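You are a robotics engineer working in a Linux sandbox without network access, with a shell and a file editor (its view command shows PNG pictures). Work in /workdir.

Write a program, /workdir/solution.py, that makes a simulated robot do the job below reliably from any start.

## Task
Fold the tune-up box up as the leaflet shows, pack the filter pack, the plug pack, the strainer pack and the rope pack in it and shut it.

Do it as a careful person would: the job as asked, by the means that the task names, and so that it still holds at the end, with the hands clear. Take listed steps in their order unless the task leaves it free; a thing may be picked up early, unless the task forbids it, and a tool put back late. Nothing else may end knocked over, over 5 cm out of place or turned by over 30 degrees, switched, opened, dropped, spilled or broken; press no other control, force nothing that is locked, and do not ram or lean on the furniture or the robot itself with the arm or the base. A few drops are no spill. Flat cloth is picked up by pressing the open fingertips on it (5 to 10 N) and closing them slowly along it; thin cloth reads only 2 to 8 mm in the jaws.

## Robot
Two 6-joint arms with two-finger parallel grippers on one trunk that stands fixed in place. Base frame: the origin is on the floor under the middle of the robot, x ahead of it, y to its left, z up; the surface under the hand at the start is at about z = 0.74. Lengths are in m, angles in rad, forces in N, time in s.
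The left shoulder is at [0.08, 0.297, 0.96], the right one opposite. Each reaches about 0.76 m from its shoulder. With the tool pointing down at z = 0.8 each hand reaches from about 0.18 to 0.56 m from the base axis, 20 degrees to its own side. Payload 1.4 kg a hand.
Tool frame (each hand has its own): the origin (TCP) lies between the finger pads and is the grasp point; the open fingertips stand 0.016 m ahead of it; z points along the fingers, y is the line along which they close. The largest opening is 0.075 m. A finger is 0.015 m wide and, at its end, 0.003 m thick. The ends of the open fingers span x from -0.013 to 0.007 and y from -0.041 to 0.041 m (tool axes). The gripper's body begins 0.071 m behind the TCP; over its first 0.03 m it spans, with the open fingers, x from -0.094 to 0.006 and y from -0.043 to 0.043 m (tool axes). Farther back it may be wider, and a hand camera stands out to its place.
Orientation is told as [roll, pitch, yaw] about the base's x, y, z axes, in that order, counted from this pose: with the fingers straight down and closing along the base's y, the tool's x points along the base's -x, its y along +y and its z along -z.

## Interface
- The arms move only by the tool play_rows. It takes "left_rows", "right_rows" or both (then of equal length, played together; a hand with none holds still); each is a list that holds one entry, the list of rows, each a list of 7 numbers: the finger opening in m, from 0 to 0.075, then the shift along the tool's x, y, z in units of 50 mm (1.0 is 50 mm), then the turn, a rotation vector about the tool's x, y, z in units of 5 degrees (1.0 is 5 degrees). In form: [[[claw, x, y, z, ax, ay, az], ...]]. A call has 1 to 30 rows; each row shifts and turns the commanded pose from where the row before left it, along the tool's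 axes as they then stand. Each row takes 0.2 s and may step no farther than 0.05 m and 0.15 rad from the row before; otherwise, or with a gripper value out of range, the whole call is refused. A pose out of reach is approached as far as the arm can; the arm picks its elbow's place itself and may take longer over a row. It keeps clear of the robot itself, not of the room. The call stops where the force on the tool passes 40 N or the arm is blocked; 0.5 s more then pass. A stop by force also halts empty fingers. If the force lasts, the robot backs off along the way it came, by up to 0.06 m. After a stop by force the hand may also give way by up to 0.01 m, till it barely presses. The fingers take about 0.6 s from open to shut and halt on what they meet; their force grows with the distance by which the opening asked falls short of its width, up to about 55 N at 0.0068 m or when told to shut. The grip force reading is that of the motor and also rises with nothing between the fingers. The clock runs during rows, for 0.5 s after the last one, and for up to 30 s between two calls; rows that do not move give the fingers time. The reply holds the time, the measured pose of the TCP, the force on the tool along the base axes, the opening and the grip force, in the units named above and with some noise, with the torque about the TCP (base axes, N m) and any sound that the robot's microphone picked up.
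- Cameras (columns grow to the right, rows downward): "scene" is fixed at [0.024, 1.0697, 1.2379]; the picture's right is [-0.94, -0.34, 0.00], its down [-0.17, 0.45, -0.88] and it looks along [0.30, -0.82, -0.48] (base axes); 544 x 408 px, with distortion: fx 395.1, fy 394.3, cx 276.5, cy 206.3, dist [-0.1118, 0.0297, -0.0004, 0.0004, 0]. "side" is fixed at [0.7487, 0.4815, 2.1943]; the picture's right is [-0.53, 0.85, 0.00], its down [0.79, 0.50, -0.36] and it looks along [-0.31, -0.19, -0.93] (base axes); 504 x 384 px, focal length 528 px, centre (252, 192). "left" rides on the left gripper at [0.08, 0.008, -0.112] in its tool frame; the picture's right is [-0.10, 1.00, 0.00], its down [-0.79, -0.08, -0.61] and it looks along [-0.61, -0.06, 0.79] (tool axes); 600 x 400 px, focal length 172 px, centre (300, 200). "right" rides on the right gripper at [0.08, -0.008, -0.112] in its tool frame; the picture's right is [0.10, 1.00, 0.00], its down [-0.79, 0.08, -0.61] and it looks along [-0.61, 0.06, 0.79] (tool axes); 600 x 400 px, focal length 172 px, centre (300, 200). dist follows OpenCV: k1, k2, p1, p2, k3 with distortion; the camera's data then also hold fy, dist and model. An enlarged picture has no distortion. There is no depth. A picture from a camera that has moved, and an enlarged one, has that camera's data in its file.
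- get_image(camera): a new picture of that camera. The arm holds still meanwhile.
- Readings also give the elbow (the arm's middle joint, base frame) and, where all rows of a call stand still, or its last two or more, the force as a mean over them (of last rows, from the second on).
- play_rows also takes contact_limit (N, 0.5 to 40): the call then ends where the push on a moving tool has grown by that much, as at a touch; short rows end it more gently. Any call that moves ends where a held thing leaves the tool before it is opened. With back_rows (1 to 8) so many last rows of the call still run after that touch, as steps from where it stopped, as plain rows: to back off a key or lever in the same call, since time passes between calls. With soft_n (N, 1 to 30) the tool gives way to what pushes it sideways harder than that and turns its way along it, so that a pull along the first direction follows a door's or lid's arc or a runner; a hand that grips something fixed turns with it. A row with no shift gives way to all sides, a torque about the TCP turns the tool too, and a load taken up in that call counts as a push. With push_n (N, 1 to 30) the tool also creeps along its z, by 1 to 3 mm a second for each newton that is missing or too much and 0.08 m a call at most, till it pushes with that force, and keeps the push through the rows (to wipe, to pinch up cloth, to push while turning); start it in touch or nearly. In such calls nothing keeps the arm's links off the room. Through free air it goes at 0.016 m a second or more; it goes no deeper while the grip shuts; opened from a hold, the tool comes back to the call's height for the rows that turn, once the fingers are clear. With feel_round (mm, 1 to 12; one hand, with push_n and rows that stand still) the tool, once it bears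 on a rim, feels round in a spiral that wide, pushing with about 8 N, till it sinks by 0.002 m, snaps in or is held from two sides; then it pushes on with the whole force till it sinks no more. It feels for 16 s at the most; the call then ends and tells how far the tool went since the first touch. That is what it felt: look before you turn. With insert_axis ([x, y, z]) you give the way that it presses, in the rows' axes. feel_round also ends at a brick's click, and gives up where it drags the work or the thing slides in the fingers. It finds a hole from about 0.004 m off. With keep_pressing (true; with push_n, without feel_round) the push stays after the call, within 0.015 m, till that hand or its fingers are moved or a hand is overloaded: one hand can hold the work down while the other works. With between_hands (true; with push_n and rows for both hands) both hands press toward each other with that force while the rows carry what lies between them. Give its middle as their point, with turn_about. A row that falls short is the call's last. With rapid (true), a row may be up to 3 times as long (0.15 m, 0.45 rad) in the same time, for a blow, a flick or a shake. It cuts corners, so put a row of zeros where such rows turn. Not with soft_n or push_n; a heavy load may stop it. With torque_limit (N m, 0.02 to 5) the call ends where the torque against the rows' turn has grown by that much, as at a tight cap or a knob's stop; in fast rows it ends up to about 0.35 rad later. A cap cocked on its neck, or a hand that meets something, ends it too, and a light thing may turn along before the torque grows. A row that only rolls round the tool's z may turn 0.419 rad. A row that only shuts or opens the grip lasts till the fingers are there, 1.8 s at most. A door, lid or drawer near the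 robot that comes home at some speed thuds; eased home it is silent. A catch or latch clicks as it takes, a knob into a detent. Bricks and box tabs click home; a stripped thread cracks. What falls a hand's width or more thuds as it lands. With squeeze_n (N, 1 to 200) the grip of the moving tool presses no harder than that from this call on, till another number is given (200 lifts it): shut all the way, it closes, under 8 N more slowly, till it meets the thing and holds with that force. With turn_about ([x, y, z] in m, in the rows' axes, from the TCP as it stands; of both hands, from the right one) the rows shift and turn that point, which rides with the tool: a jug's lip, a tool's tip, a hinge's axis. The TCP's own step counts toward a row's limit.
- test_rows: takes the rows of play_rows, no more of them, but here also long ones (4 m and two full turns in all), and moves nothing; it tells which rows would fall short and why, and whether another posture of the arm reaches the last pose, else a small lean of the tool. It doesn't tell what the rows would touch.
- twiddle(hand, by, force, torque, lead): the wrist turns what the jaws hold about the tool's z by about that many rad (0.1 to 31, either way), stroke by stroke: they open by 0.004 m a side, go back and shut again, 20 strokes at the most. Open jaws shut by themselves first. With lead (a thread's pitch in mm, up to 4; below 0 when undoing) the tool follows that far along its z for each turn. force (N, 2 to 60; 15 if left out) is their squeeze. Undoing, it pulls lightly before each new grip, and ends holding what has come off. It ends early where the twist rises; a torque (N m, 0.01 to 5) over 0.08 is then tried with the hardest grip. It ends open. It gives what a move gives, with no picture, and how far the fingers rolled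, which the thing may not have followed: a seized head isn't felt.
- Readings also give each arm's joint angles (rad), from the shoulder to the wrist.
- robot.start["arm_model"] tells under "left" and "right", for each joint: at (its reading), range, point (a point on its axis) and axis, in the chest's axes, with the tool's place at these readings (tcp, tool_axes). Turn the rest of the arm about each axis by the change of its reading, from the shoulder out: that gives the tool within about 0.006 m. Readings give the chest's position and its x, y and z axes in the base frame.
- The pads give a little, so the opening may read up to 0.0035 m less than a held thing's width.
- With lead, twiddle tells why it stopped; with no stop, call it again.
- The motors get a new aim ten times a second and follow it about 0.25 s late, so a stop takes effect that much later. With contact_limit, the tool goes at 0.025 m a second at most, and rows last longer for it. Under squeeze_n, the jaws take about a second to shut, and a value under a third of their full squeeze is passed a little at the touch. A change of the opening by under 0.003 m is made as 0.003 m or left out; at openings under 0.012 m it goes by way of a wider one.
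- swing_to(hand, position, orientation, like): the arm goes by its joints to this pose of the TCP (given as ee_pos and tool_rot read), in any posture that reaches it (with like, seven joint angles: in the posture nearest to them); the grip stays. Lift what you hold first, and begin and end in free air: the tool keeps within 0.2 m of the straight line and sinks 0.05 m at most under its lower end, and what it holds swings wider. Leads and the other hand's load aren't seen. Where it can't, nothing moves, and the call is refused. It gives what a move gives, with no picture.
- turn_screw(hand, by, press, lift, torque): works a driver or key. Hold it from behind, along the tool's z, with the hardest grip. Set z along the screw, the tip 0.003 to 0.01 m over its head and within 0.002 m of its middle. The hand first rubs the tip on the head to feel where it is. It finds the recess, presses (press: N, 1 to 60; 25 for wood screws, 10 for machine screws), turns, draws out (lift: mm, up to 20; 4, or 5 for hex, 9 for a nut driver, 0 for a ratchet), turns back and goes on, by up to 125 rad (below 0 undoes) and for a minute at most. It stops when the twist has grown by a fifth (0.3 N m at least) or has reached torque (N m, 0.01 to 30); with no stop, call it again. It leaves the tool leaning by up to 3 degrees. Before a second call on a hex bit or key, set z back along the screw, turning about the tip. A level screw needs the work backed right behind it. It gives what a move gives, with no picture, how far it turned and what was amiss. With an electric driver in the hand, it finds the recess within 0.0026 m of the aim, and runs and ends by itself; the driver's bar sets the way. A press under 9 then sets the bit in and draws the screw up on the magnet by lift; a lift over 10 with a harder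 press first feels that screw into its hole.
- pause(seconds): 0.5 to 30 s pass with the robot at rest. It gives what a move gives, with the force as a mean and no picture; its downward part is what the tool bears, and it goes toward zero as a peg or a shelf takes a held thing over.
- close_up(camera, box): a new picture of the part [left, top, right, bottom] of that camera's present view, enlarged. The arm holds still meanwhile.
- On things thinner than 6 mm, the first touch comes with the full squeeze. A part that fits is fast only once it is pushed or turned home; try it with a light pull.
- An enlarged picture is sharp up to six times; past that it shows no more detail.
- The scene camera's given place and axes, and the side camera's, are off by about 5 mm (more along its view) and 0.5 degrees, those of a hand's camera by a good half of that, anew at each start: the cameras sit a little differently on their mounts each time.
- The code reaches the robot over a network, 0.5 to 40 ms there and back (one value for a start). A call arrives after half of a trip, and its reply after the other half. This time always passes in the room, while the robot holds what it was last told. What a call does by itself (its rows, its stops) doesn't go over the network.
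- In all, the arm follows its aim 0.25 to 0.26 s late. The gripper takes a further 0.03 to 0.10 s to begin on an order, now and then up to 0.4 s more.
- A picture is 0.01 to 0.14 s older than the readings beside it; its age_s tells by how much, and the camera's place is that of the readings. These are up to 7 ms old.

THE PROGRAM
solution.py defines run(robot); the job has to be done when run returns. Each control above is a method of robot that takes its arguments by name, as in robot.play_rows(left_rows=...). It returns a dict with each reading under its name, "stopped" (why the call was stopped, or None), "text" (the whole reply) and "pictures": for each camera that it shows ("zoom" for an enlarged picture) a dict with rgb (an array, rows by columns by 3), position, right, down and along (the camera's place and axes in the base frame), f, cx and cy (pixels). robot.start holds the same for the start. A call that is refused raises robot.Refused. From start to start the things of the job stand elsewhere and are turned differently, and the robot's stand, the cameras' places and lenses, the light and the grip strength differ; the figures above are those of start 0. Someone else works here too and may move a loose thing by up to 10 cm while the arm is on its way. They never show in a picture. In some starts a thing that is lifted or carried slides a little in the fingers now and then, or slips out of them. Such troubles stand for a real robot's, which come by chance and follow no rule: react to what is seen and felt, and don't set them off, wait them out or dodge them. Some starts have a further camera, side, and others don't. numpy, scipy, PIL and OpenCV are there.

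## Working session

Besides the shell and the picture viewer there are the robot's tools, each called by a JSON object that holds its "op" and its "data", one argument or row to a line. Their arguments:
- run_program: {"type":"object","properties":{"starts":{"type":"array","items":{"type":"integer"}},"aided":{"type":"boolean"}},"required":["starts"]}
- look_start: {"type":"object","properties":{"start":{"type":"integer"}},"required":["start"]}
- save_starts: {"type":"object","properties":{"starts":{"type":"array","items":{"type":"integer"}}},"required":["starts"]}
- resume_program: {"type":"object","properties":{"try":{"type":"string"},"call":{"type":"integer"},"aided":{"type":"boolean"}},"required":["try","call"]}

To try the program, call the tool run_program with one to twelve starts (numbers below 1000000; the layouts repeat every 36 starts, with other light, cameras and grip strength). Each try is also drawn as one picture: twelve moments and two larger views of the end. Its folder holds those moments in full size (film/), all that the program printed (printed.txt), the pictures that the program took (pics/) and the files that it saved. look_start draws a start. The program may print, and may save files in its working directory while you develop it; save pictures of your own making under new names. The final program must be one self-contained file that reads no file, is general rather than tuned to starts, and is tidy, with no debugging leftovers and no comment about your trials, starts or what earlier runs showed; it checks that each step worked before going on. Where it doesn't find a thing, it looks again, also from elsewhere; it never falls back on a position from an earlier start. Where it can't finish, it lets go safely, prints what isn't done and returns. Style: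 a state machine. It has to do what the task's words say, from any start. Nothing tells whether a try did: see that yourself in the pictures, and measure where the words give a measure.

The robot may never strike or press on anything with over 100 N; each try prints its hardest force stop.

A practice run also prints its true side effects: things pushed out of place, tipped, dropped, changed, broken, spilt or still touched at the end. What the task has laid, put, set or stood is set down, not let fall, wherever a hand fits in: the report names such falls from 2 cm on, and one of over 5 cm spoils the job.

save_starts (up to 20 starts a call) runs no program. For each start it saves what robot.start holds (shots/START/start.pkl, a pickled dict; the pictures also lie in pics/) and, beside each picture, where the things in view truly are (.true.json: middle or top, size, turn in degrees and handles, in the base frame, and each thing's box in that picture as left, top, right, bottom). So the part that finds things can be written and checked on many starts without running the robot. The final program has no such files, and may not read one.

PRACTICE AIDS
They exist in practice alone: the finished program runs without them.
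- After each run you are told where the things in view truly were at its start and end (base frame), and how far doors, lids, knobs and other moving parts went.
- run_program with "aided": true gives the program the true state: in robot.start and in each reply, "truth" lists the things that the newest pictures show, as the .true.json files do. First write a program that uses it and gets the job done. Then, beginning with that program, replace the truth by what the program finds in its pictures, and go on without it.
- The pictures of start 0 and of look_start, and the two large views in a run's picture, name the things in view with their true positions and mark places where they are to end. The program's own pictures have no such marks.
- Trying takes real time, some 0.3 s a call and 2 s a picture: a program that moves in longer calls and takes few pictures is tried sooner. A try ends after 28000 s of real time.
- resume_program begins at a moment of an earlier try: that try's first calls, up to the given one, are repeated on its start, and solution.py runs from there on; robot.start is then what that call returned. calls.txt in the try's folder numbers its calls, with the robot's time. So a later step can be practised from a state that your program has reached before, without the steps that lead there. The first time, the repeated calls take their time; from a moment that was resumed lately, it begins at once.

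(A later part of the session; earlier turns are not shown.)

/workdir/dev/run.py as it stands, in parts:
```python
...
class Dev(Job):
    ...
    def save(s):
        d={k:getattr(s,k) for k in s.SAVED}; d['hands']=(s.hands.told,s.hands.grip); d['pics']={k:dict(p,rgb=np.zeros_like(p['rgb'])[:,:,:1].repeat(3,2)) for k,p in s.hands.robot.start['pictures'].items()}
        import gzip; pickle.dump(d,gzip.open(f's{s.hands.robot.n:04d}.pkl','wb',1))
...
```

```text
truly, at the start (base frame, m): tune-up box middle [0.512, 0.21, 0.741], turned 4.0 degrees; filter pack middle [0.335, -0.097, 0.753], turned -141.0 degrees; tune-up box inside top [0.512, 0.212, 0.743], turned 4.0 degrees; plug pack middle [0.613, -0.23, 0.752], turned 46.0 degrees; strainer pack middle [0.514, -0.19, 0.754], turned -106.0 degrees; rope pack middle [0.457, -0.051, 0.752], turned -24.0 degrees; tune-up box left front ear middle [0.398, 0.089, 0.741], turned to -0.0 degrees (shut 90.0, open 0.0); tune-up box left side middle [0.389, 0.201, 0.741], turned to 0.0 degrees (shut 90.0, open 0.0); tune-up box left back ear middle [0.381, 0.313, 0.741], turned to 0.0 degrees (shut 90.0, open 0.0); tune-up box front wall middle [0.521, 0.097, 0.741], turned to -0.0 degrees (shut 90.0, open 0.0); tune-up box wall top middle [0.523, 0.068, 0.741], turned to -0.0 degrees (shut 90.0, open 0.0); tune-up box inner wall middle [0.525, 0.038, 0.741], turned to -0.0 degrees (shut 90.0, open 0.0); tune-up box back wall middle [0.504, 0.323, 0.741], turned to -0.0 degrees (shut 90.0, open 0.0); tune-up box left lid wing middle [0.383, 0.426, 0.741], turned to 0.0 degrees (shut 90.0, open 0.0); tune-up box right front ear middle [0.643, 0.107, 0.741], turned to -0.0 degrees (shut 90.0, open 0.0); tune-up box right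 side middle [0.635, 0.22, 0.741], turned to 0.0 degrees (shut 90.0, open 0.0)
truly, at the end (base frame, m): tune-up box middle [0.447, -0.041, 0.741], turned 19.0 degrees; filter pack middle [0.48, -0.062, 0.756], turned -161.0 degrees; tune-up box inside top [0.447, -0.039, 0.743], turned 19.0 degrees; plug pack middle [0.401, -0.073, 0.755], turned 109.0 degrees; strainer pack middle [0.393, 0.0, 0.757], turned -161.0 degrees; rope pack middle [0.473, 0.01, 0.755], turned -160.0 degrees; tune-up box left front ear middle [0.411, -0.142, 0.768], turned to 89.6 degrees (shut 90.0, open 0.0); tune-up box left side middle [0.356, -0.073, 0.768], turned to 89.6 degrees (shut 90.0, open 0.0); tune-up box wall top middle [0.475, -0.12, 0.795], turned to 87.4 degrees (shut 90.0, open 0.0); tune-up box left lid wing middle [0.36, -0.067, 0.771], turned to 92.1 degrees (shut 90.0, open 0.0); tune-up box front wall middle [0.476, -0.123, 0.768], turned to 89.5 degrees (shut 90.0, open 0.0); tune-up box inner wall middle [0.474, -0.116, 0.769], turned to 91.8 degrees (shut 90.0, open 0.0); tune-up box lid flap middle [0.472, -0.112, 0.767], turned to 85.8 degrees (shut 90.0, open 0.0); tune-up box back wall middle [0.419, 0.042, 0.768], turned to 87.7 degrees (shut 90.0, open 0.0); tune-up box left back ear middle [0.356, 0.016, 0.768], turned to 89.5 degrees (shut 90.0, open 0.0); tune-up box lid middle [0.445, -0.034, 0.792], turned to 94.0 degrees (shut 90.0, open 0.0)
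truly, parts that move: tune-up box left front ear turns from 90 (shut) to 0 (open) degrees: -0 at the start, -2 to 136.4 on the way, 89.6 at the end; tune-up box left side turns from 90 (shut) to 0 (open) degrees: 0 at the start, 0 to 135 on the way, 89.6 at the end; tune-up box left back ear turns from 90 (shut) to 0 (open) degrees: 0 at the start, -2 to 139.5 on the way, 89.5 at the end; tune-up box front wall turns from 90 (shut) to 0 (open) degrees: -0 at the start, -0.1 to 91.4 on the way, 89.5 at the end; tune-up box wall top turns from 90 (shut) to 0 (open) degrees: -0 at the start, -0 to 88 on the way, 87.4 at the end; tune-up box inner wall turns from 90 (shut) to 0 (open) degrees: -0 at the start, -0.1 to 122.2 on the way, 91.8 at the end; tune-up box back wall turns from 90 (shut) to 0 (open) degrees: -0 at the start, -0.4 to 90.6 on the way, 87.7 at the end; tune-up box left lid wing turns from 90 (shut) to 0 (open) degrees: 0 at the start, 0 to 155.5 on the way, 92.1 at the end
fold_lid_edges: the near wing did not bend
fold_lid_edges: the near wing did not bend
The box is folded, packed and shut.

start 232: the program ran to its end; ended at 1553 s after 977 calls; force stops 0; side effects: none; picture: runs/142_start232/film.png
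truly, at the start (base frame, m): tune-up box middle [0.485, 0.146, 0.741], turned -30.0 degrees; filter pack middle [0.424, -0.309, 0.753], turned 38.0 degrees; tune-up box inside top [0.486, 0.147, 0.743], turned -30.0 degrees; plug pack middle [0.38, -0.179, 0.752], turned -57.0 degrees; strainer pack middle [0.512, -0.201, 0.754], turned 28.0 degrees; rope pack middle [0.528, -0.114, 0.752], turned -124.0 degrees; tune-up box left front ear middle [0.322, 0.11, 0.741], turned to -0.0 degrees (shut 90.0, open 0.0); tune-up box wall top middle [0.414, 0.022, 0.741], turned to -0.0 degrees (shut 90.0, open 0.0); tune-up box front wall middle [0.429, 0.048, 0.741], turned to -0.0 degrees (shut 90.0, open 0.0); tune-up box inner wall middle [0.399, -0.004, 0.741], turned to -0.0 degrees (shut 90.0, open 0.0); tune-up box left side middle [0.378, 0.207, 0.741], turned to 0.0 degrees (shut 90.0, open 0.0); tune-up box right front ear middle [0.536, -0.013, 0.741], turned to -0.0 degrees (shut 90.0, open 0.0); tune-up box left back ear middle [0.435, 0.305, 0.741], turned to 0.0 degrees (shut 90.0, open 0.0); tune-up box right side middle [0.592, 0.084, 0.741], turned to 0.0 degrees (shut 90.0, open 0.0); tune-up box back wall middle [0.542, 0.244, 0.741], turned to -0.0 degrees (shut 90.0, open 0.0); tune-up box right back ear middle [0.648, 0.182, 0.741], turned to 0.0 degrees (shut 90.0, open 0.0)
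truly, at the end (base frame, m): tune-up box middle [0.388, -0.024, 0.741], turned 1.0 degrees; filter pack middle [0.412, -0.053, 0.756], turned 1.0 degrees; tune-up box inside top [0.388, -0.022, 0.743], turned 1.0 degrees; plug pack middle [0.332, -0.04, 0.755], turned 90.0 degrees; strainer pack middle [0.347, 0.03, 0.757], turned 1.0 degrees; rope pack middle [0.425, 0.014, 0.755], turned 1.0 degrees; tune-up box left front ear middle [0.322, -0.108, 0.768], turned to 89.6 degrees (shut 90.0, open 0.0); tune-up box wall top middle [0.389, -0.107, 0.795], turned to 82.9 degrees (shut 90.0, open 0.0); tune-up box front wall middle [0.389, -0.11, 0.768], turned to 89.5 degrees (shut 90.0, open 0.0); tune-up box inner wall middle [0.389, -0.103, 0.769], turned to 96.2 degrees (shut 90.0, open 0.0); tune-up box lid flap middle [0.389, -0.099, 0.768], turned to 85.9 degrees (shut 90.0, open 0.0); tune-up box left back ear middle [0.32, 0.059, 0.768], turned to 89.5 degrees (shut 90.0, open 0.0); tune-up box right front ear middle [0.457, -0.106, 0.768], turned to 89.6 degrees (shut 90.0, open 0.0); tune-up box back wall middle [0.387, 0.064, 0.768], turned to 87.7 degrees (shut 90.0, open 0.0); tune-up box left side middle [0.291, -0.025, 0.768], turned to 89.9 degrees (shut 90.0, open 0.0); tune-up box left lid wing middle [0.297, -0.021, 0.772], turned to 92.4 degrees (shut 90.0, open 0.0)
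truly, parts that move: tune-up box left front ear turns from 90 (shut) to 0 (open) degrees: -0 at the start, -2.1 to 139.2 on the way, 89.6 at the end; tune-up box wall top turns from 90 (shut) to 0 (open) degrees: -0 at the start, -0 to 83.2 on the way, 82.9 at the end; tune-up box front wall turns from 90 (shut) to 0 (open) degrees: -0 at the start, -0.1 to 91.3 on the way, 89.5 at the end; tune-up box inner wall turns from 90 (shut) to 0 (open) degrees: -0 at the start, -0.1 to 121.1 on the way, 96.2 at the end; tune-up box left side turns from 90 (shut) to 0 (open) degrees: 0 at the start, 0 to 136 on the way, 89.9 at the end; tune-up box right front ear turns from 90 (shut) to 0 (open) degrees: -0 at the start, -4 to 143.5 on the way, 89.6 at the end; tune-up box left back ear turns from 90 (shut) to 0 (open) degrees: 0 at the start, -2.2 to 141.3 on the way, 89.5 at the end; tune-up box right side turns from 90 (shut) to 0 (open) degrees: 0 at the start, 0 to 137.3 on the way, 89.5 at the end
make_room: the strainer pack is not where it was
pack: the filter pack is not where it was
pack: the plug pack is not in the fingers
The box is folded, packed and shut.

start 233: the program ran to its end; ended at 1446 s after 937 calls; force stops 0; side effects: none; picture: runs/142_start233/film.png
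truly, at the start (base frame, m): tune-up box middle [0.354, 0.128, 0.741], turned 16.0 degrees; filter pack middle [0.238, -0.31, 0.753], turned -1.0 degrees; tune-up box inside top [0.353, 0.13, 0.743], turned 16.0 degrees; plug pack middle [0.373, -0.227, 0.752], turned -138.0 degrees; strainer pack middle [0.222, -0.19, 0.754], turned 68.0 degrees; rope pack middle [0.373, -0.349, 0.752], turned -8.0 degrees; tune-up box left front ear middle [0.265, -0.013, 0.741], turned to -0.0 degrees (shut 90.0, open 0.0); tune-up box left side middle [0.235, 0.095, 0.741], turned to 0.0 degrees (shut 90.0, open 0.0); tune-up box front wall middle [0.384, 0.019, 0.741], turned to -0.0 degrees (shut 90.0, open 0.0); tune-up box wall top middle [0.392, -0.01, 0.741], turned to -0.0 degrees (shut 90.0, open 0.0); tune-up box inner wall middle [0.4, -0.038, 0.741], turned to -0.0 degrees (shut 90.0, open 0.0); tune-up box left back ear middle [0.205, 0.203, 0.741], turned to 0.0 degrees (shut 90.0, open 0.0); tune-up box right front ear middle [0.502, 0.053, 0.741], turned to -0.0 degrees (shut 90.0, open 0.0); tune-up box back wall middle [0.323, 0.237, 0.741], turned to -0.0 degrees (shut 90.0, open 0.0); tune-up box right side middle [0.472, 0.161, 0.741], turned to 0.0 degrees (shut 90.0, open 0.0); tune-up box right back ear middle [0.442, 0.27, 0.741], turned to 0.0 degrees (shut 90.0, open 0.0)
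truly, at the end (base frame, m): tune-up box middle [0.384, 0.009, 0.741], turned 3.0 degrees; filter pack middle [0.409, -0.019, 0.756], turned 3.0 degrees; tune-up box inside top [0.383, 0.01, 0.743], turned 3.0 degrees; plug pack middle [0.326, -0.01, 0.755], turned -88.0 degrees; strainer pack middle [0.344, 0.06, 0.757], turned 2.0 degrees; rope pack middle [0.421, 0.047, 0.755], turned 3.0 degrees; tune-up box left back ear middle [0.312, 0.089, 0.768], turned to 89.5 degrees (shut 90.0, open 0.0); tune-up box left front ear middle [0.321, -0.078, 0.768], turned to 89.6 degrees (shut 90.0, open 0.0); tune-up box back wall middle [0.379, 0.096, 0.768], turned to 87.7 degrees (shut 90.0, open 0.0); tune-up box wall top middle [0.388, -0.075, 0.795], turned to 84.4 degrees (shut 90.0, open 0.0); tune-up box front wall middle [0.388, -0.078, 0.768], turned to 89.5 degrees (shut 90.0, open 0.0); tune-up box inner wall middle [0.388, -0.071, 0.769], turned to 94.8 degrees (shut 90.0, open 0.0); tune-up box lid flap middle [0.387, -0.066, 0.769], turned to 86.3 degrees (shut 90.0, open 0.0); tune-up box right back ear middle [0.447, 0.095, 0.768], turned to 89.6 degrees (shut 90.0, open 0.0); tune-up box right front ear middle [0.455, -0.071, 0.768], turned to 89.6 degrees (shut 90.0, open 0.0); tune-up box left lid wing middle [0.291, 0.008, 0.772], turned to 90.0 degrees (shut 90.0, open 0.0)
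truly, parts that move: tune-up box left front ear turns from 90 (shut) to 0 (open) degrees: -0 at the start, -4.7 to 137.6 on the way, 89.6 at the end; tune-up box left side turns from 90 (shut) to 0 (open) degrees: 0 at the start, 0 to 137.8 on the way, 90.2 at the end; tune-up box front wall turns from 90 (shut) to 0 (open) degrees: -0 at the start, -0.1 to 91.2 on the way, 89.5 at the end; tune-up box wall top turns from 90 (shut) to 0 (open) degrees: -0 at the start, -0 to 84.7 on the way, 84.4 at the end; tune-up box inner wall turns from 90 (shut) to 0 (open) degrees: -0 at the start, -0.1 to 121.7 on the way, 94.8 at the end; tune-up box left back ear turns from 90 (shut) to 0 (open) degrees: 0 at the start, -4.8 to 143.3 on the way, 89.5 at the end; tune-up box right front ear turns from 90 (shut) to 0 (open) degrees: -0 at the start, -4.7 to 145.5 on the way, 89.6 at the end; tune-up box back wall turns from 90 (shut) to 0 (open) degrees: -0 at the start, -0.3 to 90.5 on the way, 87.7 at the end
make_room: the filter pack is not where it was
The box is folded, packed and shut.

start 234: the program ran to its end; ended at 1550 s after 983 calls; force stops 2, the hardest at 58 N; side effects: none; picture: runs/142_start234/film.png
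truly, at the start (base frame, m): tune-up box middle [0.401, 0.125, 0.741], turned -3.0 degrees; filter pack middle [0.421, -0.316, 0.753], turned -120.0 degrees; tune-up box inside top [0.401, 0.127, 0.743], turned -3.0 degrees; plug pack middle [0.74, -0.175, 0.752], turned -126.0 degrees; strainer pack middle [0.426, -0.179, 0.754], turned -166.0 degrees; rope pack middle [0.537, -0.202, 0.752], turned -83.0 degrees; tune-up box left side middle [0.278, 0.131, 0.741], turned to 0.0 degrees (shut 90.0, open 0.0); tune-up box left front ear middle [0.273, 0.019, 0.741], turned to -0.0 degrees (shut 90.0, open 0.0); tune-up box left back ear middle [0.283, 0.244, 0.741], turned to 0.0 degrees (shut 90.0, open 0.0); tune-up box front wall middle [0.395, 0.012, 0.741], turned to -0.0 degrees (shut 90.0, open 0.0); tune-up box back wall middle [0.406, 0.239, 0.741], turned to -0.0 degrees (shut 90.0, open 0.0); tune-up box wall top middle [0.394, -0.018, 0.741], turned to -0.0 degrees (shut 90.0, open 0.0); tune-up box inner wall middle [0.393, -0.047, 0.741], turned to -0.0 degrees (shut 90.0, open 0.0); tune-up box right side middle [0.524, 0.12, 0.741], turned to 0.0 degrees (shut 90.0, open 0.0); tune-up box right front ear middle [0.518, 0.007, 0.741], turned to -0.0 degrees (shut 90.0, open 0.0); tune-up box left lid wing middle [0.299, 0.355, 0.741], turned to 0.0 degrees (shut 90.0, open 0.0)
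truly, at the end (base frame, m): tune-up box middle [0.383, -0.008, 0.741], turned 3.0 degrees; filter pack middle [0.408, -0.038, 0.756], turned -178.0 degrees; tune-up box inside top [0.383, -0.006, 0.743], turned 3.0 degrees; plug pack middle [0.334, -0.031, 0.755], turned -89.0 degrees; strainer pack middle [0.34, 0.043, 0.757], turned -178.0 degrees; rope pack middle [0.42, 0.03, 0.755], turned -178.0 degrees; tune-up box left front ear middle [0.319, -0.095, 0.768], turned to 89.6 degrees (shut 90.0, open 0.0); tune-up box wall top middle [0.387, -0.092, 0.795], turned to 79.5 degrees (shut 90.0, open 0.0); tune-up box left back ear middle [0.311, 0.072, 0.768], turned to 89.5 degrees (shut 90.0, open 0.0); tune-up box front wall middle [0.387, -0.095, 0.768], turned to 89.6 degrees (shut 90.0, open 0.0); tune-up box inner wall middle [0.386, -0.088, 0.77], turned to 99.6 degrees (shut 90.0, open 0.0); tune-up box back wall middle [0.378, 0.079, 0.768], turned to 87.7 degrees (shut 90.0, open 0.0); tune-up box lid flap middle [0.386, -0.083, 0.769], turned to 86.4 degrees (shut 90.0, open 0.0); tune-up box right back ear middle [0.446, 0.078, 0.768], turned to 89.8 degrees (shut 90.0, open 0.0); tune-up box right front ear middle [0.454, -0.088, 0.768], turned to 89.6 degrees (shut 90.0, open 0.0); tune-up box left side middle [0.286, -0.013, 0.768], turned to 89.5 degrees (shut 90.0, open 0.0)
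truly, parts that move: tune-up box left side turns from 90 (shut) to 0 (open) degrees: 0 at the start, 0 to 137.5 on the way, 89.5 at the end; tune-up box left front ear turns from 90 (shut) to 0 (open) degrees: -0 at the start, -4.3 to 144.3 on the way, 89.6 at the end; tune-up box left back ear turns from 90 (shut) to 0 (open) degrees: 0 at the start, -4.4 to 139.2 on the way, 89.5 at the end; tune-up box front wall turns from 90 (shut) to 0 (open) degrees: -0 at the start, -0.1 to 90.5 on the way, 89.6 at the end; tune-up box back wall turns from 90 (shut) to 0 (open) degrees: -0 at the start, -0.4 to 90.5 on the way, 87.7 at the end; tune-up box wall top turns from 90 (shut) to 0 (open) degrees: -0 at the start, -0 to 79.8 on the way, 79.5 at the end; tune-up box inner wall turns from 90 (shut) to 0 (open) degrees: -0 at the start, -0.1 to 126.8 on the way, 99.6 at the end; tune-up box right side turns from 90 (shut) to 0 (open) degrees: 0 at the start, 0 to 138 on the way, 89.5 at the end
raise_sides: the arm was stopped: stopped in row 3 (left hand): the force on the tool passed its limit at 58 N (the readings are from after the stop); the commanded pose is now the measured one
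raise_sides: the arm was stopped: out of reach
pack: the plug pack is not where it was
The box is folded, packed and shut.

start 235: the program ran to its end; ended at 1492 s after 910 calls; force stops 0; side effects: none; picture: runs/142_start235/film.png
truly, at the start (base frame, m): tune-up box middle [0.441, 0.126, 0.741], turned -20.0 degrees; filter pack middle [0.349, -0.154, 0.753], turned 78.0 degrees; tune-up box inside top [0.441, 0.127, 0.743], turned -20.0 degrees; plug pack middle [0.541, -0.134, 0.752], turned 145.0 degrees; strainer pack middle [0.432, -0.274, 0.754], turned 13.0 degrees; rope pack middle [0.674, -0.097, 0.752], turned -164.0 degrees; tune-up box left front ear middle [0.286, 0.063, 0.741], turned to -0.0 degrees (shut 90.0, open 0.0); tune-up box wall top middle [0.391, -0.008, 0.741], turned to -0.0 degrees (shut 90.0, open 0.0); tune-up box front wall middle [0.401, 0.02, 0.741], turned to -0.0 degrees (shut 90.0, open 0.0); tune-up box inner wall middle [0.381, -0.036, 0.741], turned to 0.0 degrees (shut 90.0, open 0.0); tune-up box left side middle [0.325, 0.168, 0.741], turned to 0.0 degrees (shut 90.0, open 0.0); tune-up box left back ear middle [0.364, 0.274, 0.741], turned to 0.0 degrees (shut 90.0, open 0.0); tune-up box right front ear middle [0.517, -0.022, 0.741], turned to -0.0 degrees (shut 90.0, open 0.0); tune-up box back wall middle [0.48, 0.232, 0.741], turned to -0.0 degrees (shut 90.0, open 0.0); tune-up box right side middle [0.556, 0.083, 0.741], turned to 0.0 degrees (shut 90.0, open 0.0); tune-up box right back ear middle [0.595, 0.189, 0.741], turned to 0.0 degrees (shut 90.0, open 0.0)
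truly, at the end (base frame, m): tune-up box middle [0.383, -0.037, 0.741], turned 0.0 degrees; filter pack middle [0.408, -0.067, 0.756], turned 1.0 degrees; tune-up box inside top [0.383, -0.035, 0.743], turned 0.0 degrees; plug pack middle [0.326, -0.053, 0.755], turned -90.0 degrees; strainer pack middle [0.348, 0.019, 0.757], turned 0.0 degrees; rope pack middle [0.421, -0.002, 0.755], turned -179.0 degrees; tune-up box left front ear middle [0.317, -0.121, 0.768], turned to 89.6 degrees (shut 90.0, open 0.0); tune-up box wall top middle [0.384, -0.12, 0.795], turned to 80.8 degrees (shut 90.0, open 0.0); tune-up box front wall middle [0.384, -0.124, 0.768], turned to 89.5 degrees (shut 90.0, open 0.0); tune-up box inner wall middle [0.384, -0.117, 0.77], turned to 98.4 degrees (shut 90.0, open 0.0); tune-up box lid flap middle [0.384, -0.112, 0.766], turned to 85.5 degrees (shut 90.0, open 0.0); tune-up box right front ear middle [0.451, -0.12, 0.768], turned to 89.6 degrees (shut 90.0, open 0.0); tune-up box left side middle [0.287, -0.038, 0.768], turned to 90.1 degrees (shut 90.0, open 0.0); tune-up box left back ear middle [0.316, 0.046, 0.768], turned to 89.5 degrees (shut 90.0, open 0.0); tune-up box left lid wing middle [0.291, -0.033, 0.771], turned to 88.1 degrees (shut 90.0, open 0.0); tune-up box back wall middle [0.383, 0.051, 0.768], turned to 87.8 degrees (shut 90.0, open 0.0)
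truly, parts that move: tune-up box left front ear turns from 90 (shut) to 0 (open) degrees: -0 at the start, -3.8 to 136.4 on the way, 89.6 at the end; tune-up box wall top turns from 90 (shut) to 0 (open) degrees: -0 at the start, -0 to 81 on the way, 80.8 at the end; tune-up box front wall turns from 90 (shut) to 0 (open) degrees: -0 at the start, -0.1 to 91.2 on the way, 89.5 at the end; tune-up box inner wall turns from 90 (shut) to 0 (open) degrees: 0 at the start, -0.1 to 121.7 on the way, 98.4 at the end; tune-up box left side turns from 90 (shut) to 0 (open) degrees: 0 at the start, 0 to 137.2 on the way, 90.1 at the end; tune-up box left back ear turns from 90 (shut) to 0 (open) degrees: 0 at the start, -3.9 to 142.5 on the way, 89.5 at the end; tune-up box right front ear turns from 90 (shut) to 0 (open) degrees: -0 at the start, -10.8 to 145.4 on the way, 89.6 at the end; tune-up box back wall turns from 90 (shut) to 0 (open) degrees: -0 at the start, -0.1 to 90.5 on the way, 87.8 at the end
The box is folded, packed and shut.

start 237: the program ran to its end; ended at 1689 s after 1012 calls; force stops 1, the hardest at 46 N; side effects: none; picture: runs/142_start237/film.png
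truly, at the start (base frame, m): tune-up box middle [0.462, 0.039, 0.741], turned -1.0 degrees; filter pack middle [0.372, -0.276, 0.753], turned 173.0 degrees; tune-up box inside top [0.462, 0.041, 0.743], turned -1.0 degrees; plug pack middle [0.489, -0.223, 0.752], turned 16.0 degrees; strainer pack middle [0.621, -0.353, 0.754], turned 8.0 degrees; rope pack middle [0.631, -0.236, 0.752], turned -141.0 degrees; tune-up box left side middle [0.339, 0.042, 0.741], turned to 0.0 degrees (shut 90.0, open 0.0); tune-up box left front ear middle [0.337, -0.071, 0.741], turned to -0.0 degrees (shut 90.0, open 0.0); tune-up box left back ear middle [0.341, 0.154, 0.741], turned to 0.0 degrees (shut 90.0, open 0.0); tune-up box front wall middle [0.46, -0.074, 0.741], turned to -0.0 degrees (shut 90.0, open 0.0); tune-up box back wall middle [0.464, 0.153, 0.741], turned to -0.0 degrees (shut 90.0, open 0.0); tune-up box wall top middle [0.459, -0.104, 0.741], turned to -0.0 degrees (shut 90.0, open 0.0); tune-up box inner wall middle [0.459, -0.133, 0.741], turned to -0.0 degrees (shut 90.0, open 0.0); tune-up box left lid wing middle [0.354, 0.266, 0.741], turned to 0.0 degrees (shut 90.0, open 0.0); tune-up box lid middle [0.466, 0.261, 0.741], turned to 0.0 degrees (shut 90.0, open 0.0); tune-up box right side middle [0.585, 0.037, 0.741], turned to 0.0 degrees (shut 90.0, open 0.0)
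truly, at the end (base frame, m): tune-up box middle [0.381, -0.154, 0.741], turned -5.0 degrees; filter pack middle [0.4, -0.198, 0.756], turned 163.0 degrees; tune-up box inside top [0.381, -0.152, 0.743], turned -5.0 degrees; plug pack middle [0.323, -0.168, 0.755], turned 84.0 degrees; strainer pack middle [0.345, -0.098, 0.757], turned -4.0 degrees; rope pack middle [0.434, -0.154, 0.755], turned 162.0 degrees; tune-up box left front ear middle [0.306, -0.23, 0.769], turned to 89.7 degrees (shut 90.0, open 0.0); tune-up box wall top middle [0.373, -0.237, 0.795], turned to 79.9 degrees (shut 90.0, open 0.0); tune-up box front wall middle [0.373, -0.24, 0.768], turned to 89.6 degrees (shut 90.0, open 0.0); tune-up box inner wall middle [0.374, -0.233, 0.77], turned to 99.2 degrees (shut 90.0, open 0.0); tune-up box right front ear middle [0.441, -0.243, 0.769], turned to 89.7 degrees (shut 90.0, open 0.0); tune-up box left side middle [0.284, -0.145, 0.768], turned to 88.7 degrees (shut 90.0, open 0.0); tune-up box right side middle [0.478, -0.163, 0.768], turned to 88.7 degrees (shut 90.0, open 0.0); tune-up box left back ear middle [0.321, -0.059, 0.769], turned to 79.8 degrees (shut 90.0, open 0.0); tune-up box lid flap middle [0.393, -0.026, 0.932], turned to 59.5 degrees (shut 90.0, open 0.0); tune-up box left lid wing middle [0.283, -0.009, 0.842], turned to 20.1 degrees (shut 90.0, open 0.0)
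truly, parts that move: tune-up box left side turns from 90 (shut) to 0 (open) degrees: 0 at the start, 0 to 134.4 on the way, 88.7 at the end; tune-up box left front ear turns from 90 (shut) to 0 (open) degrees: -0 at the start, -0.4 to 137.2 on the way, 89.7 at the end; tune-up box left back ear turns from 90 (shut) to 0 (open) degrees: 0 at the start, -0.4 to 135.2 on the way, 79.8 at the end; tune-up box front wall turns from 90 (shut) to 0 (open) degrees: -0 at the start, -0.1 to 90.9 on the way, 89.6 at the end; tune-up box back wall turns from 90 (shut) to 0 (open) degrees: -0 at the start, -0.3 to 90.6 on the way, 17 at the end; tune-up box wall top turns from 90 (shut) to 0 (open) degrees: -0 at the start, -0 to 86.7 on the way, 79.9 at the end; tune-up box inner wall turns from 90 (shut) to 0 (open) degrees: -0 at the start, -0.1 to 121.9 on the way, 99.2 at the end; tune-up box left lid wing turns from 90 (shut) to 0 (open) degrees: 0 at the start, 0 to 140.7 on the way, 20.1 at the end
shut_lid: the arm was stopped: stopped in row 7 (left hand): the force on the tool passed its limit at 46 N (the readings are from after the stop); the commanded pose is now the measured one
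shut_lid: the flap has landed on something
Not done: stopped at 'shut lid' (can't shut the lid).

start 240: the program ran to its end; ended at 1501 s after 940 calls; force stops 0; side effects: none; picture: runs/142_start240/film.png
truly, at the start (base frame, m): tune-up box middle [0.481, 0.109, 0.741], turned 16.0 degrees; filter pack middle [0.257, 0.05, 0.753], turned 6.0 degrees; tune-up box inside top [0.48, 0.11, 0.743], turned 16.0 degrees; plug pack middle [0.332, -0.136, 0.752], turned -16.0 degrees; strainer pack middle [0.432, -0.168, 0.754], turned -71.0 degrees; rope pack middle [0.636, -0.144, 0.752], turned 87.0 degrees; tune-up box left back ear middle [0.332, 0.184, 0.741], turned to 0.0 degrees (shut 90.0, open 0.0); tune-up box left side middle [0.362, 0.075, 0.741], turned to 0.0 degrees (shut 90.0, open 0.0); tune-up box back wall middle [0.45, 0.218, 0.741], turned to -0.0 degrees (shut 90.0, open 0.0); tune-up box left front ear middle [0.392, -0.033, 0.741], turned to -0.0 degrees (shut 90.0, open 0.0); tune-up box left lid wing middle [0.312, 0.295, 0.741], turned to 0.0 degrees (shut 90.0, open 0.0); tune-up box lid middle [0.421, 0.322, 0.741], turned to 0.0 degrees (shut 90.0, open 0.0); tune-up box inner wall middle [0.527, -0.058, 0.741], turned to -0.0 degrees (shut 90.0, open 0.0); tune-up box wall top middle [0.519, -0.029, 0.741], turned to -0.0 degrees (shut 90.0, open 0.0); tune-up box front wall middle [0.511, -0.001, 0.741], turned to -0.0 degrees (shut 90.0, open 0.0); tune-up box right back ear middle [0.569, 0.25, 0.741], turned to 0.0 degrees (shut 90.0, open 0.0)
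truly, at the end (base frame, m): tune-up box middle [0.386, -0.007, 0.741], turned 0.0 degrees; filter pack middle [0.408, -0.037, 0.756], turned 0.0 degrees; tune-up box inside top [0.386, -0.006, 0.743], turned 0.0 degrees; plug pack middle [0.328, -0.02, 0.755], turned 90.0 degrees; rope pack middle [0.427, 0.031, 0.755], turned 0.0 degrees; tune-up box left front ear middle [0.318, -0.091, 0.768], turned to 89.6 degrees (shut 90.0, open 0.0); tune-up box wall top middle [0.385, -0.091, 0.795], turned to 81.7 degrees (shut 90.0, open 0.0); tune-up box left back ear middle [0.319, 0.076, 0.768], turned to 89.5 degrees (shut 90.0, open 0.0); tune-up box front wall middle [0.385, -0.094, 0.768], turned to 89.5 degrees (shut 90.0, open 0.0); tune-up box inner wall middle [0.385, -0.087, 0.769], turned to 97.4 degrees (shut 90.0, open 0.0); tune-up box back wall middle [0.386, 0.08, 0.768], turned to 87.7 degrees (shut 90.0, open 0.0); tune-up box lid flap middle [0.385, -0.083, 0.767], turned to 85.6 degrees (shut 90.0, open 0.0); tune-up box right front ear middle [0.453, -0.091, 0.768], turned to 89.6 degrees (shut 90.0, open 0.0); tune-up box left side middle [0.289, -0.007, 0.768], turned to 90.1 degrees (shut 90.0, open 0.0); tune-up box left lid wing middle [0.294, -0.003, 0.771], turned to 90.9 degrees (shut 90.0, open 0.0); tune-up box lid middle [0.386, 0.0, 0.792], turned to 94.2 degrees (shut 90.0, open 0.0)
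truly, parts that move: tune-up box left back ear turns from 90 (shut) to 0 (open) degrees: 0 at the start, -1.9 to 136.5 on the way, 89.5 at the end; tune-up box left side turns from 90 (shut) to 0 (open) degrees: 0 at the start, 0 to 135.8 on the way, 90.1 at the end; tune-up box back wall turns from 90 (shut) to 0 (open) degrees: -0 at the start, -0.3 to 90.5 on the way, 87.7 at the end; tune-up box left front ear turns from 90 (shut) to 0 (open) degrees: -0 at the start, -1.8 to 138.6 on the way, 89.6 at the end; tune-up box left lid wing turns from 90 (shut) to 0 (open) degrees: 0 at the start, 0 to 153.5 on the way, 90.9 at the end; tune-up box lid turns from 90 (shut) to 0 (open) degrees: 0 at the start, -0.8 to 94.2 on the way, 94.2 at the end; tune-up box inner wall turns from 90 (shut) to 0 (open) degrees: -0 at the start, -0 to 121.4 on the way, 97.4 at the end; tune-up box wall top turns from 90 (shut) to 0 (open) degrees: -0 at the start, -0 to 83.7 on the way, 81.7 at the end
The box is folded, packed and shut.
```

```bash
cd /workdir; cat > /tmp/seq.py <<'E'
import sys,glob,os
from PIL import Image, ImageDraw
run=sys.argv[1]; a0,a1=int(sys.argv[2]),int(sys.argv[3]); out=sys.argv[4]
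fs=sorted(glob.glob(f'runs/{run}/pics/*.png'),key=lambda f:int(os.path.basename(f).split('_')[0]))
fs=[f for f in fs if a0<=int(os.path.basename(f).split('_')[0])<=a1][:20]
W,H=480,330
im=Image.new('RGB',(W*4,H*((len(fs)+3)//4)))
for i,f in enumerate(fs):
    a=Image.open(f).convert('RGB'); a.thumbnail((W,H)); ImageDraw.Draw(a).text((4,4),os.path.basename(f),fill=(255,255,0))
    im.paste(a,((i%4)*W,(i//4)*H))
im.save(out)
E
for s in 230 237; do echo == $s; ls runs/142_start$s/pics | grep png | sort -n | awk -F_ '$1>860' | head -70 | tr '\n' ' '; echo; done
```

```text
== 230
862_right.png 864_right.png 870_right.png 871_right.png 878_right.png 879_zoom.png 880_zoom.png 881_zoom.png 883_right.png 891_right.png 892_right.png 900_right.png 902_right.png 911_right.png 912_right.png 922_right.png 924_right.png 933_left.png 968_zoom.png 969_left.png 970_right.png 972_right.png 973_zoom.png 980_left.png 1013_zoom.png 1014_left.png 1015_right.png 1017_right.png 1025_left.png 1034_zoom.png 1035_left.png 1036_right.png 1038_right.png 1039_zoom.png 1046_left.png 1078_zoom.png 1079_left.png 1080_right.png 1081_scene.png 1082_left.png 1083_right.png 1084_zoom.png 1085_left.png 1086_right.png 1087_scene.png 1088_left.png 1089_right.png 1090_zoom.png 1091_left.png 1092_right.png 1093_scene.png 1094_left.png 1095_right.png 1096_zoom.png 1097_left.png 1098_right.png 1099_scene.png 1100_left.png 1101_right.png 1102_zoom.png 1103_left.png 1104_right.png 1105_scene.png 1106_left.png 1107_right.png 1108_zoom.png 1109_left.png 1110_right.png 1111_scene.png 1112_left.png 
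== 237
864_right.png 866_right.png 874_right.png 875_right.png 883_right.png 884_zoom.png 885_zoom.png 887_right.png 894_right.png 895_right.png 904_right.png 905_zoom.png 908_right.png 916_right.png 917_right.png 925_right.png 927_right.png 936_left.png 946_zoom.png 947_left.png 948_right.png 950_right.png 951_zoom.png 960_left.png 961_zoom.png 962_zoom.png 988_zoom.png 989_left.png 990_right.png 992_right.png 1000_left.png 1027_zoom.png 1028_left.png 1029_right.png 1031_right.png 1032_zoom.png 1033_zoom.png 1034_scene.png 1035_left.png 1036_right.png 1046_left.png 1071_zoom.png 1072_left.png 1073_right.png 
```

```bash
cd /workdir; python3 /tmp/seq.py 142_start230 922 1080 /tmp/s230.png; python3 /tmp/seq.py 142_start237 925 1073 /tmp/s237.png; sed -n '868,915p' runs/142_start237/calls.txt | tr '\n' ';'; echo; sed -n '868,920p' runs/142_start230/calls.txt | tr '\n' ';'; cat /tmp/stub_adopt.py
```

```text
868 1407.5 s play_rows;869 1407.5 s get_image;870 1408.8 s play_rows;871 1409.7 s play_rows;872 1410.6 s play_rows;873 1411.8 s play_rows;874 1412.7 s play_rows;875 1413.7 s play_rows;876 1414.8 s play_rows;877 1417.3 s play_rows;878 1417.4 s get_image;879 1424.1 s play_rows;880 1426.2 s play_rows;881 1430.8 s play_rows;882 1432.6 s play_rows;883 1433.8 s play_rows;884 1434.9 s play_rows;885 1436.6 s play_rows;886 1440.8 s play_rows;887 1444.3 s play_rows;888 1444.4 s close_up;889 1444.4 s get_image;890 1444.5 s get_image;891 1449.3 s play_rows;892 1449.3 s get_image;893 1449.4 s close_up;894 1451.0 s play_rows;895 1452.1 s play_rows;896 1453.1 s play_rows;897 1454.0 s play_rows;898 1454.9 s play_rows;899 1455.9 s play_rows;900 1459.2 s play_rows;901 1459.3 s get_image;902 1459.5 s close_up;903 1459.7 s close_up;904 1467.0 s play_rows;905 1471.6 s play_rows;906 1474.3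 s play_rows;907 1478.3 s play_rows;908 1480.0 s play_rows;909 1481.0 s play_rows;910 1482.3 s play_rows;911 1483.2 s play_rows;912 1484.6 s play_rows;913 1485.5 s play_rows;914 1486.9 s play_rows;915 1488.2 s play_rows;
868 1404.6 s play_rows;869 1405.7 s play_rows;870 1406.6 s play_rows;871 1407.6 s play_rows;872 1408.5 s play_rows;873 1409.5 s play_rows;874 1413.2 s play_rows;875 1413.2 s get_image;876 1420.0 s play_rows;877 1421.9 s play_rows;878 1426.4 s play_rows;879 1429.1 s play_rows;880 1433.0 s play_rows;881 1434.4 s play_rows;882 1436.5 s play_rows;883 1438.1 s play_rows;884 1439.2 s play_rows;885 1440.4 s play_rows;886 1443.0 s play_rows;887 1443.9 s play_rows;888 1444.8 s play_rows;889 1446.3 s play_rows;890 1448.2 s play_rows;891 1449.4 s play_rows;892 1450.3 s play_rows;893 1451.6 s play_rows;894 1452.8 s play_rows;895 1453.7 s play_rows;896 1455.5 s play_rows;897 1456.5 s play_rows;898 1457.4 s play_rows;899 1459.2 s play_rows;900 1460.7 s play_rows;901 1461.8 s play_rows;902 1464.2 s play_rows;903 1465.7 s play_rows;904 1466.6 s play_rows;905 1467.8 s play_rows;906 1469.3 s play_rows;907 1474.5 s play_rows;908 1478.6 s play_rows;909 1478.7 s close_up;910 1478.7 s get_image;911 1478.8 s get_image;912 1484.2 s play_rows;913 1484.2 s get_image;914 1484.2 s close_up;915 1485.9 s play_rows;916 1487.0 s play_rows;917 1487.9 s play_rows;918 1488.9 s play_rows;919 1489.8 s play_rows;920 1495.4 s play_rows;import sys; sys.path.insert(0,'/workdir/dev')
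from run import *
def adopt(R):
    for h in HANDS: R.rebase(h); R.hands.grip[h]=R.hands.gap(h)
    R.ang={}
    for c in ('scene','left','right'): R.view(c)
    b=R.tb; R.estimate.move_box(planar(b['centre'][0]*1e3,b['centre'][1]*1e3,b['yaw'],TABLE_Z))
    R.note('adopted','left','right')
def roll(R):
    adopt(R)
    R.assume({k:R.ang[k] for k in ('front','ridge','inner') if k in R.ang})
    R.disturbed('front','ridge',*SIDES); R.recover()
def shut(R):
    ways=R.plan_shutting(); adopt(R)
    R.dump([R.view('right'),R.view('left'),R.view('scene'),R.overview()],'x')
    R.assume({"back": 90, "lid": LID_HALF_SHUT}); R.disturbed("back","lid","flap")
    R.leave_lid(ways[0]); R.view('scene'); R.note('left','left','right'); R.recover()
def run(robot):
    if 'left_ee_pos' not in robot.start: robot.start=robot.pause(seconds=0.5)
    t=robot.start['time']
    if t>1300: go(robot,resume=('132_start201',917),tweak=shut,stop_at=lambda R:R.tries.get("get over the troubles",0)>2)
    else: go(robot,resume=('132_start204',470) if t<900 else ('130_start104',463),tweak=roll,stop_at=lambda R:R.state=='raise_back_wall' or R.tries.get("lock the front wall",0)>=2 and 'front' not in R.firm)
```

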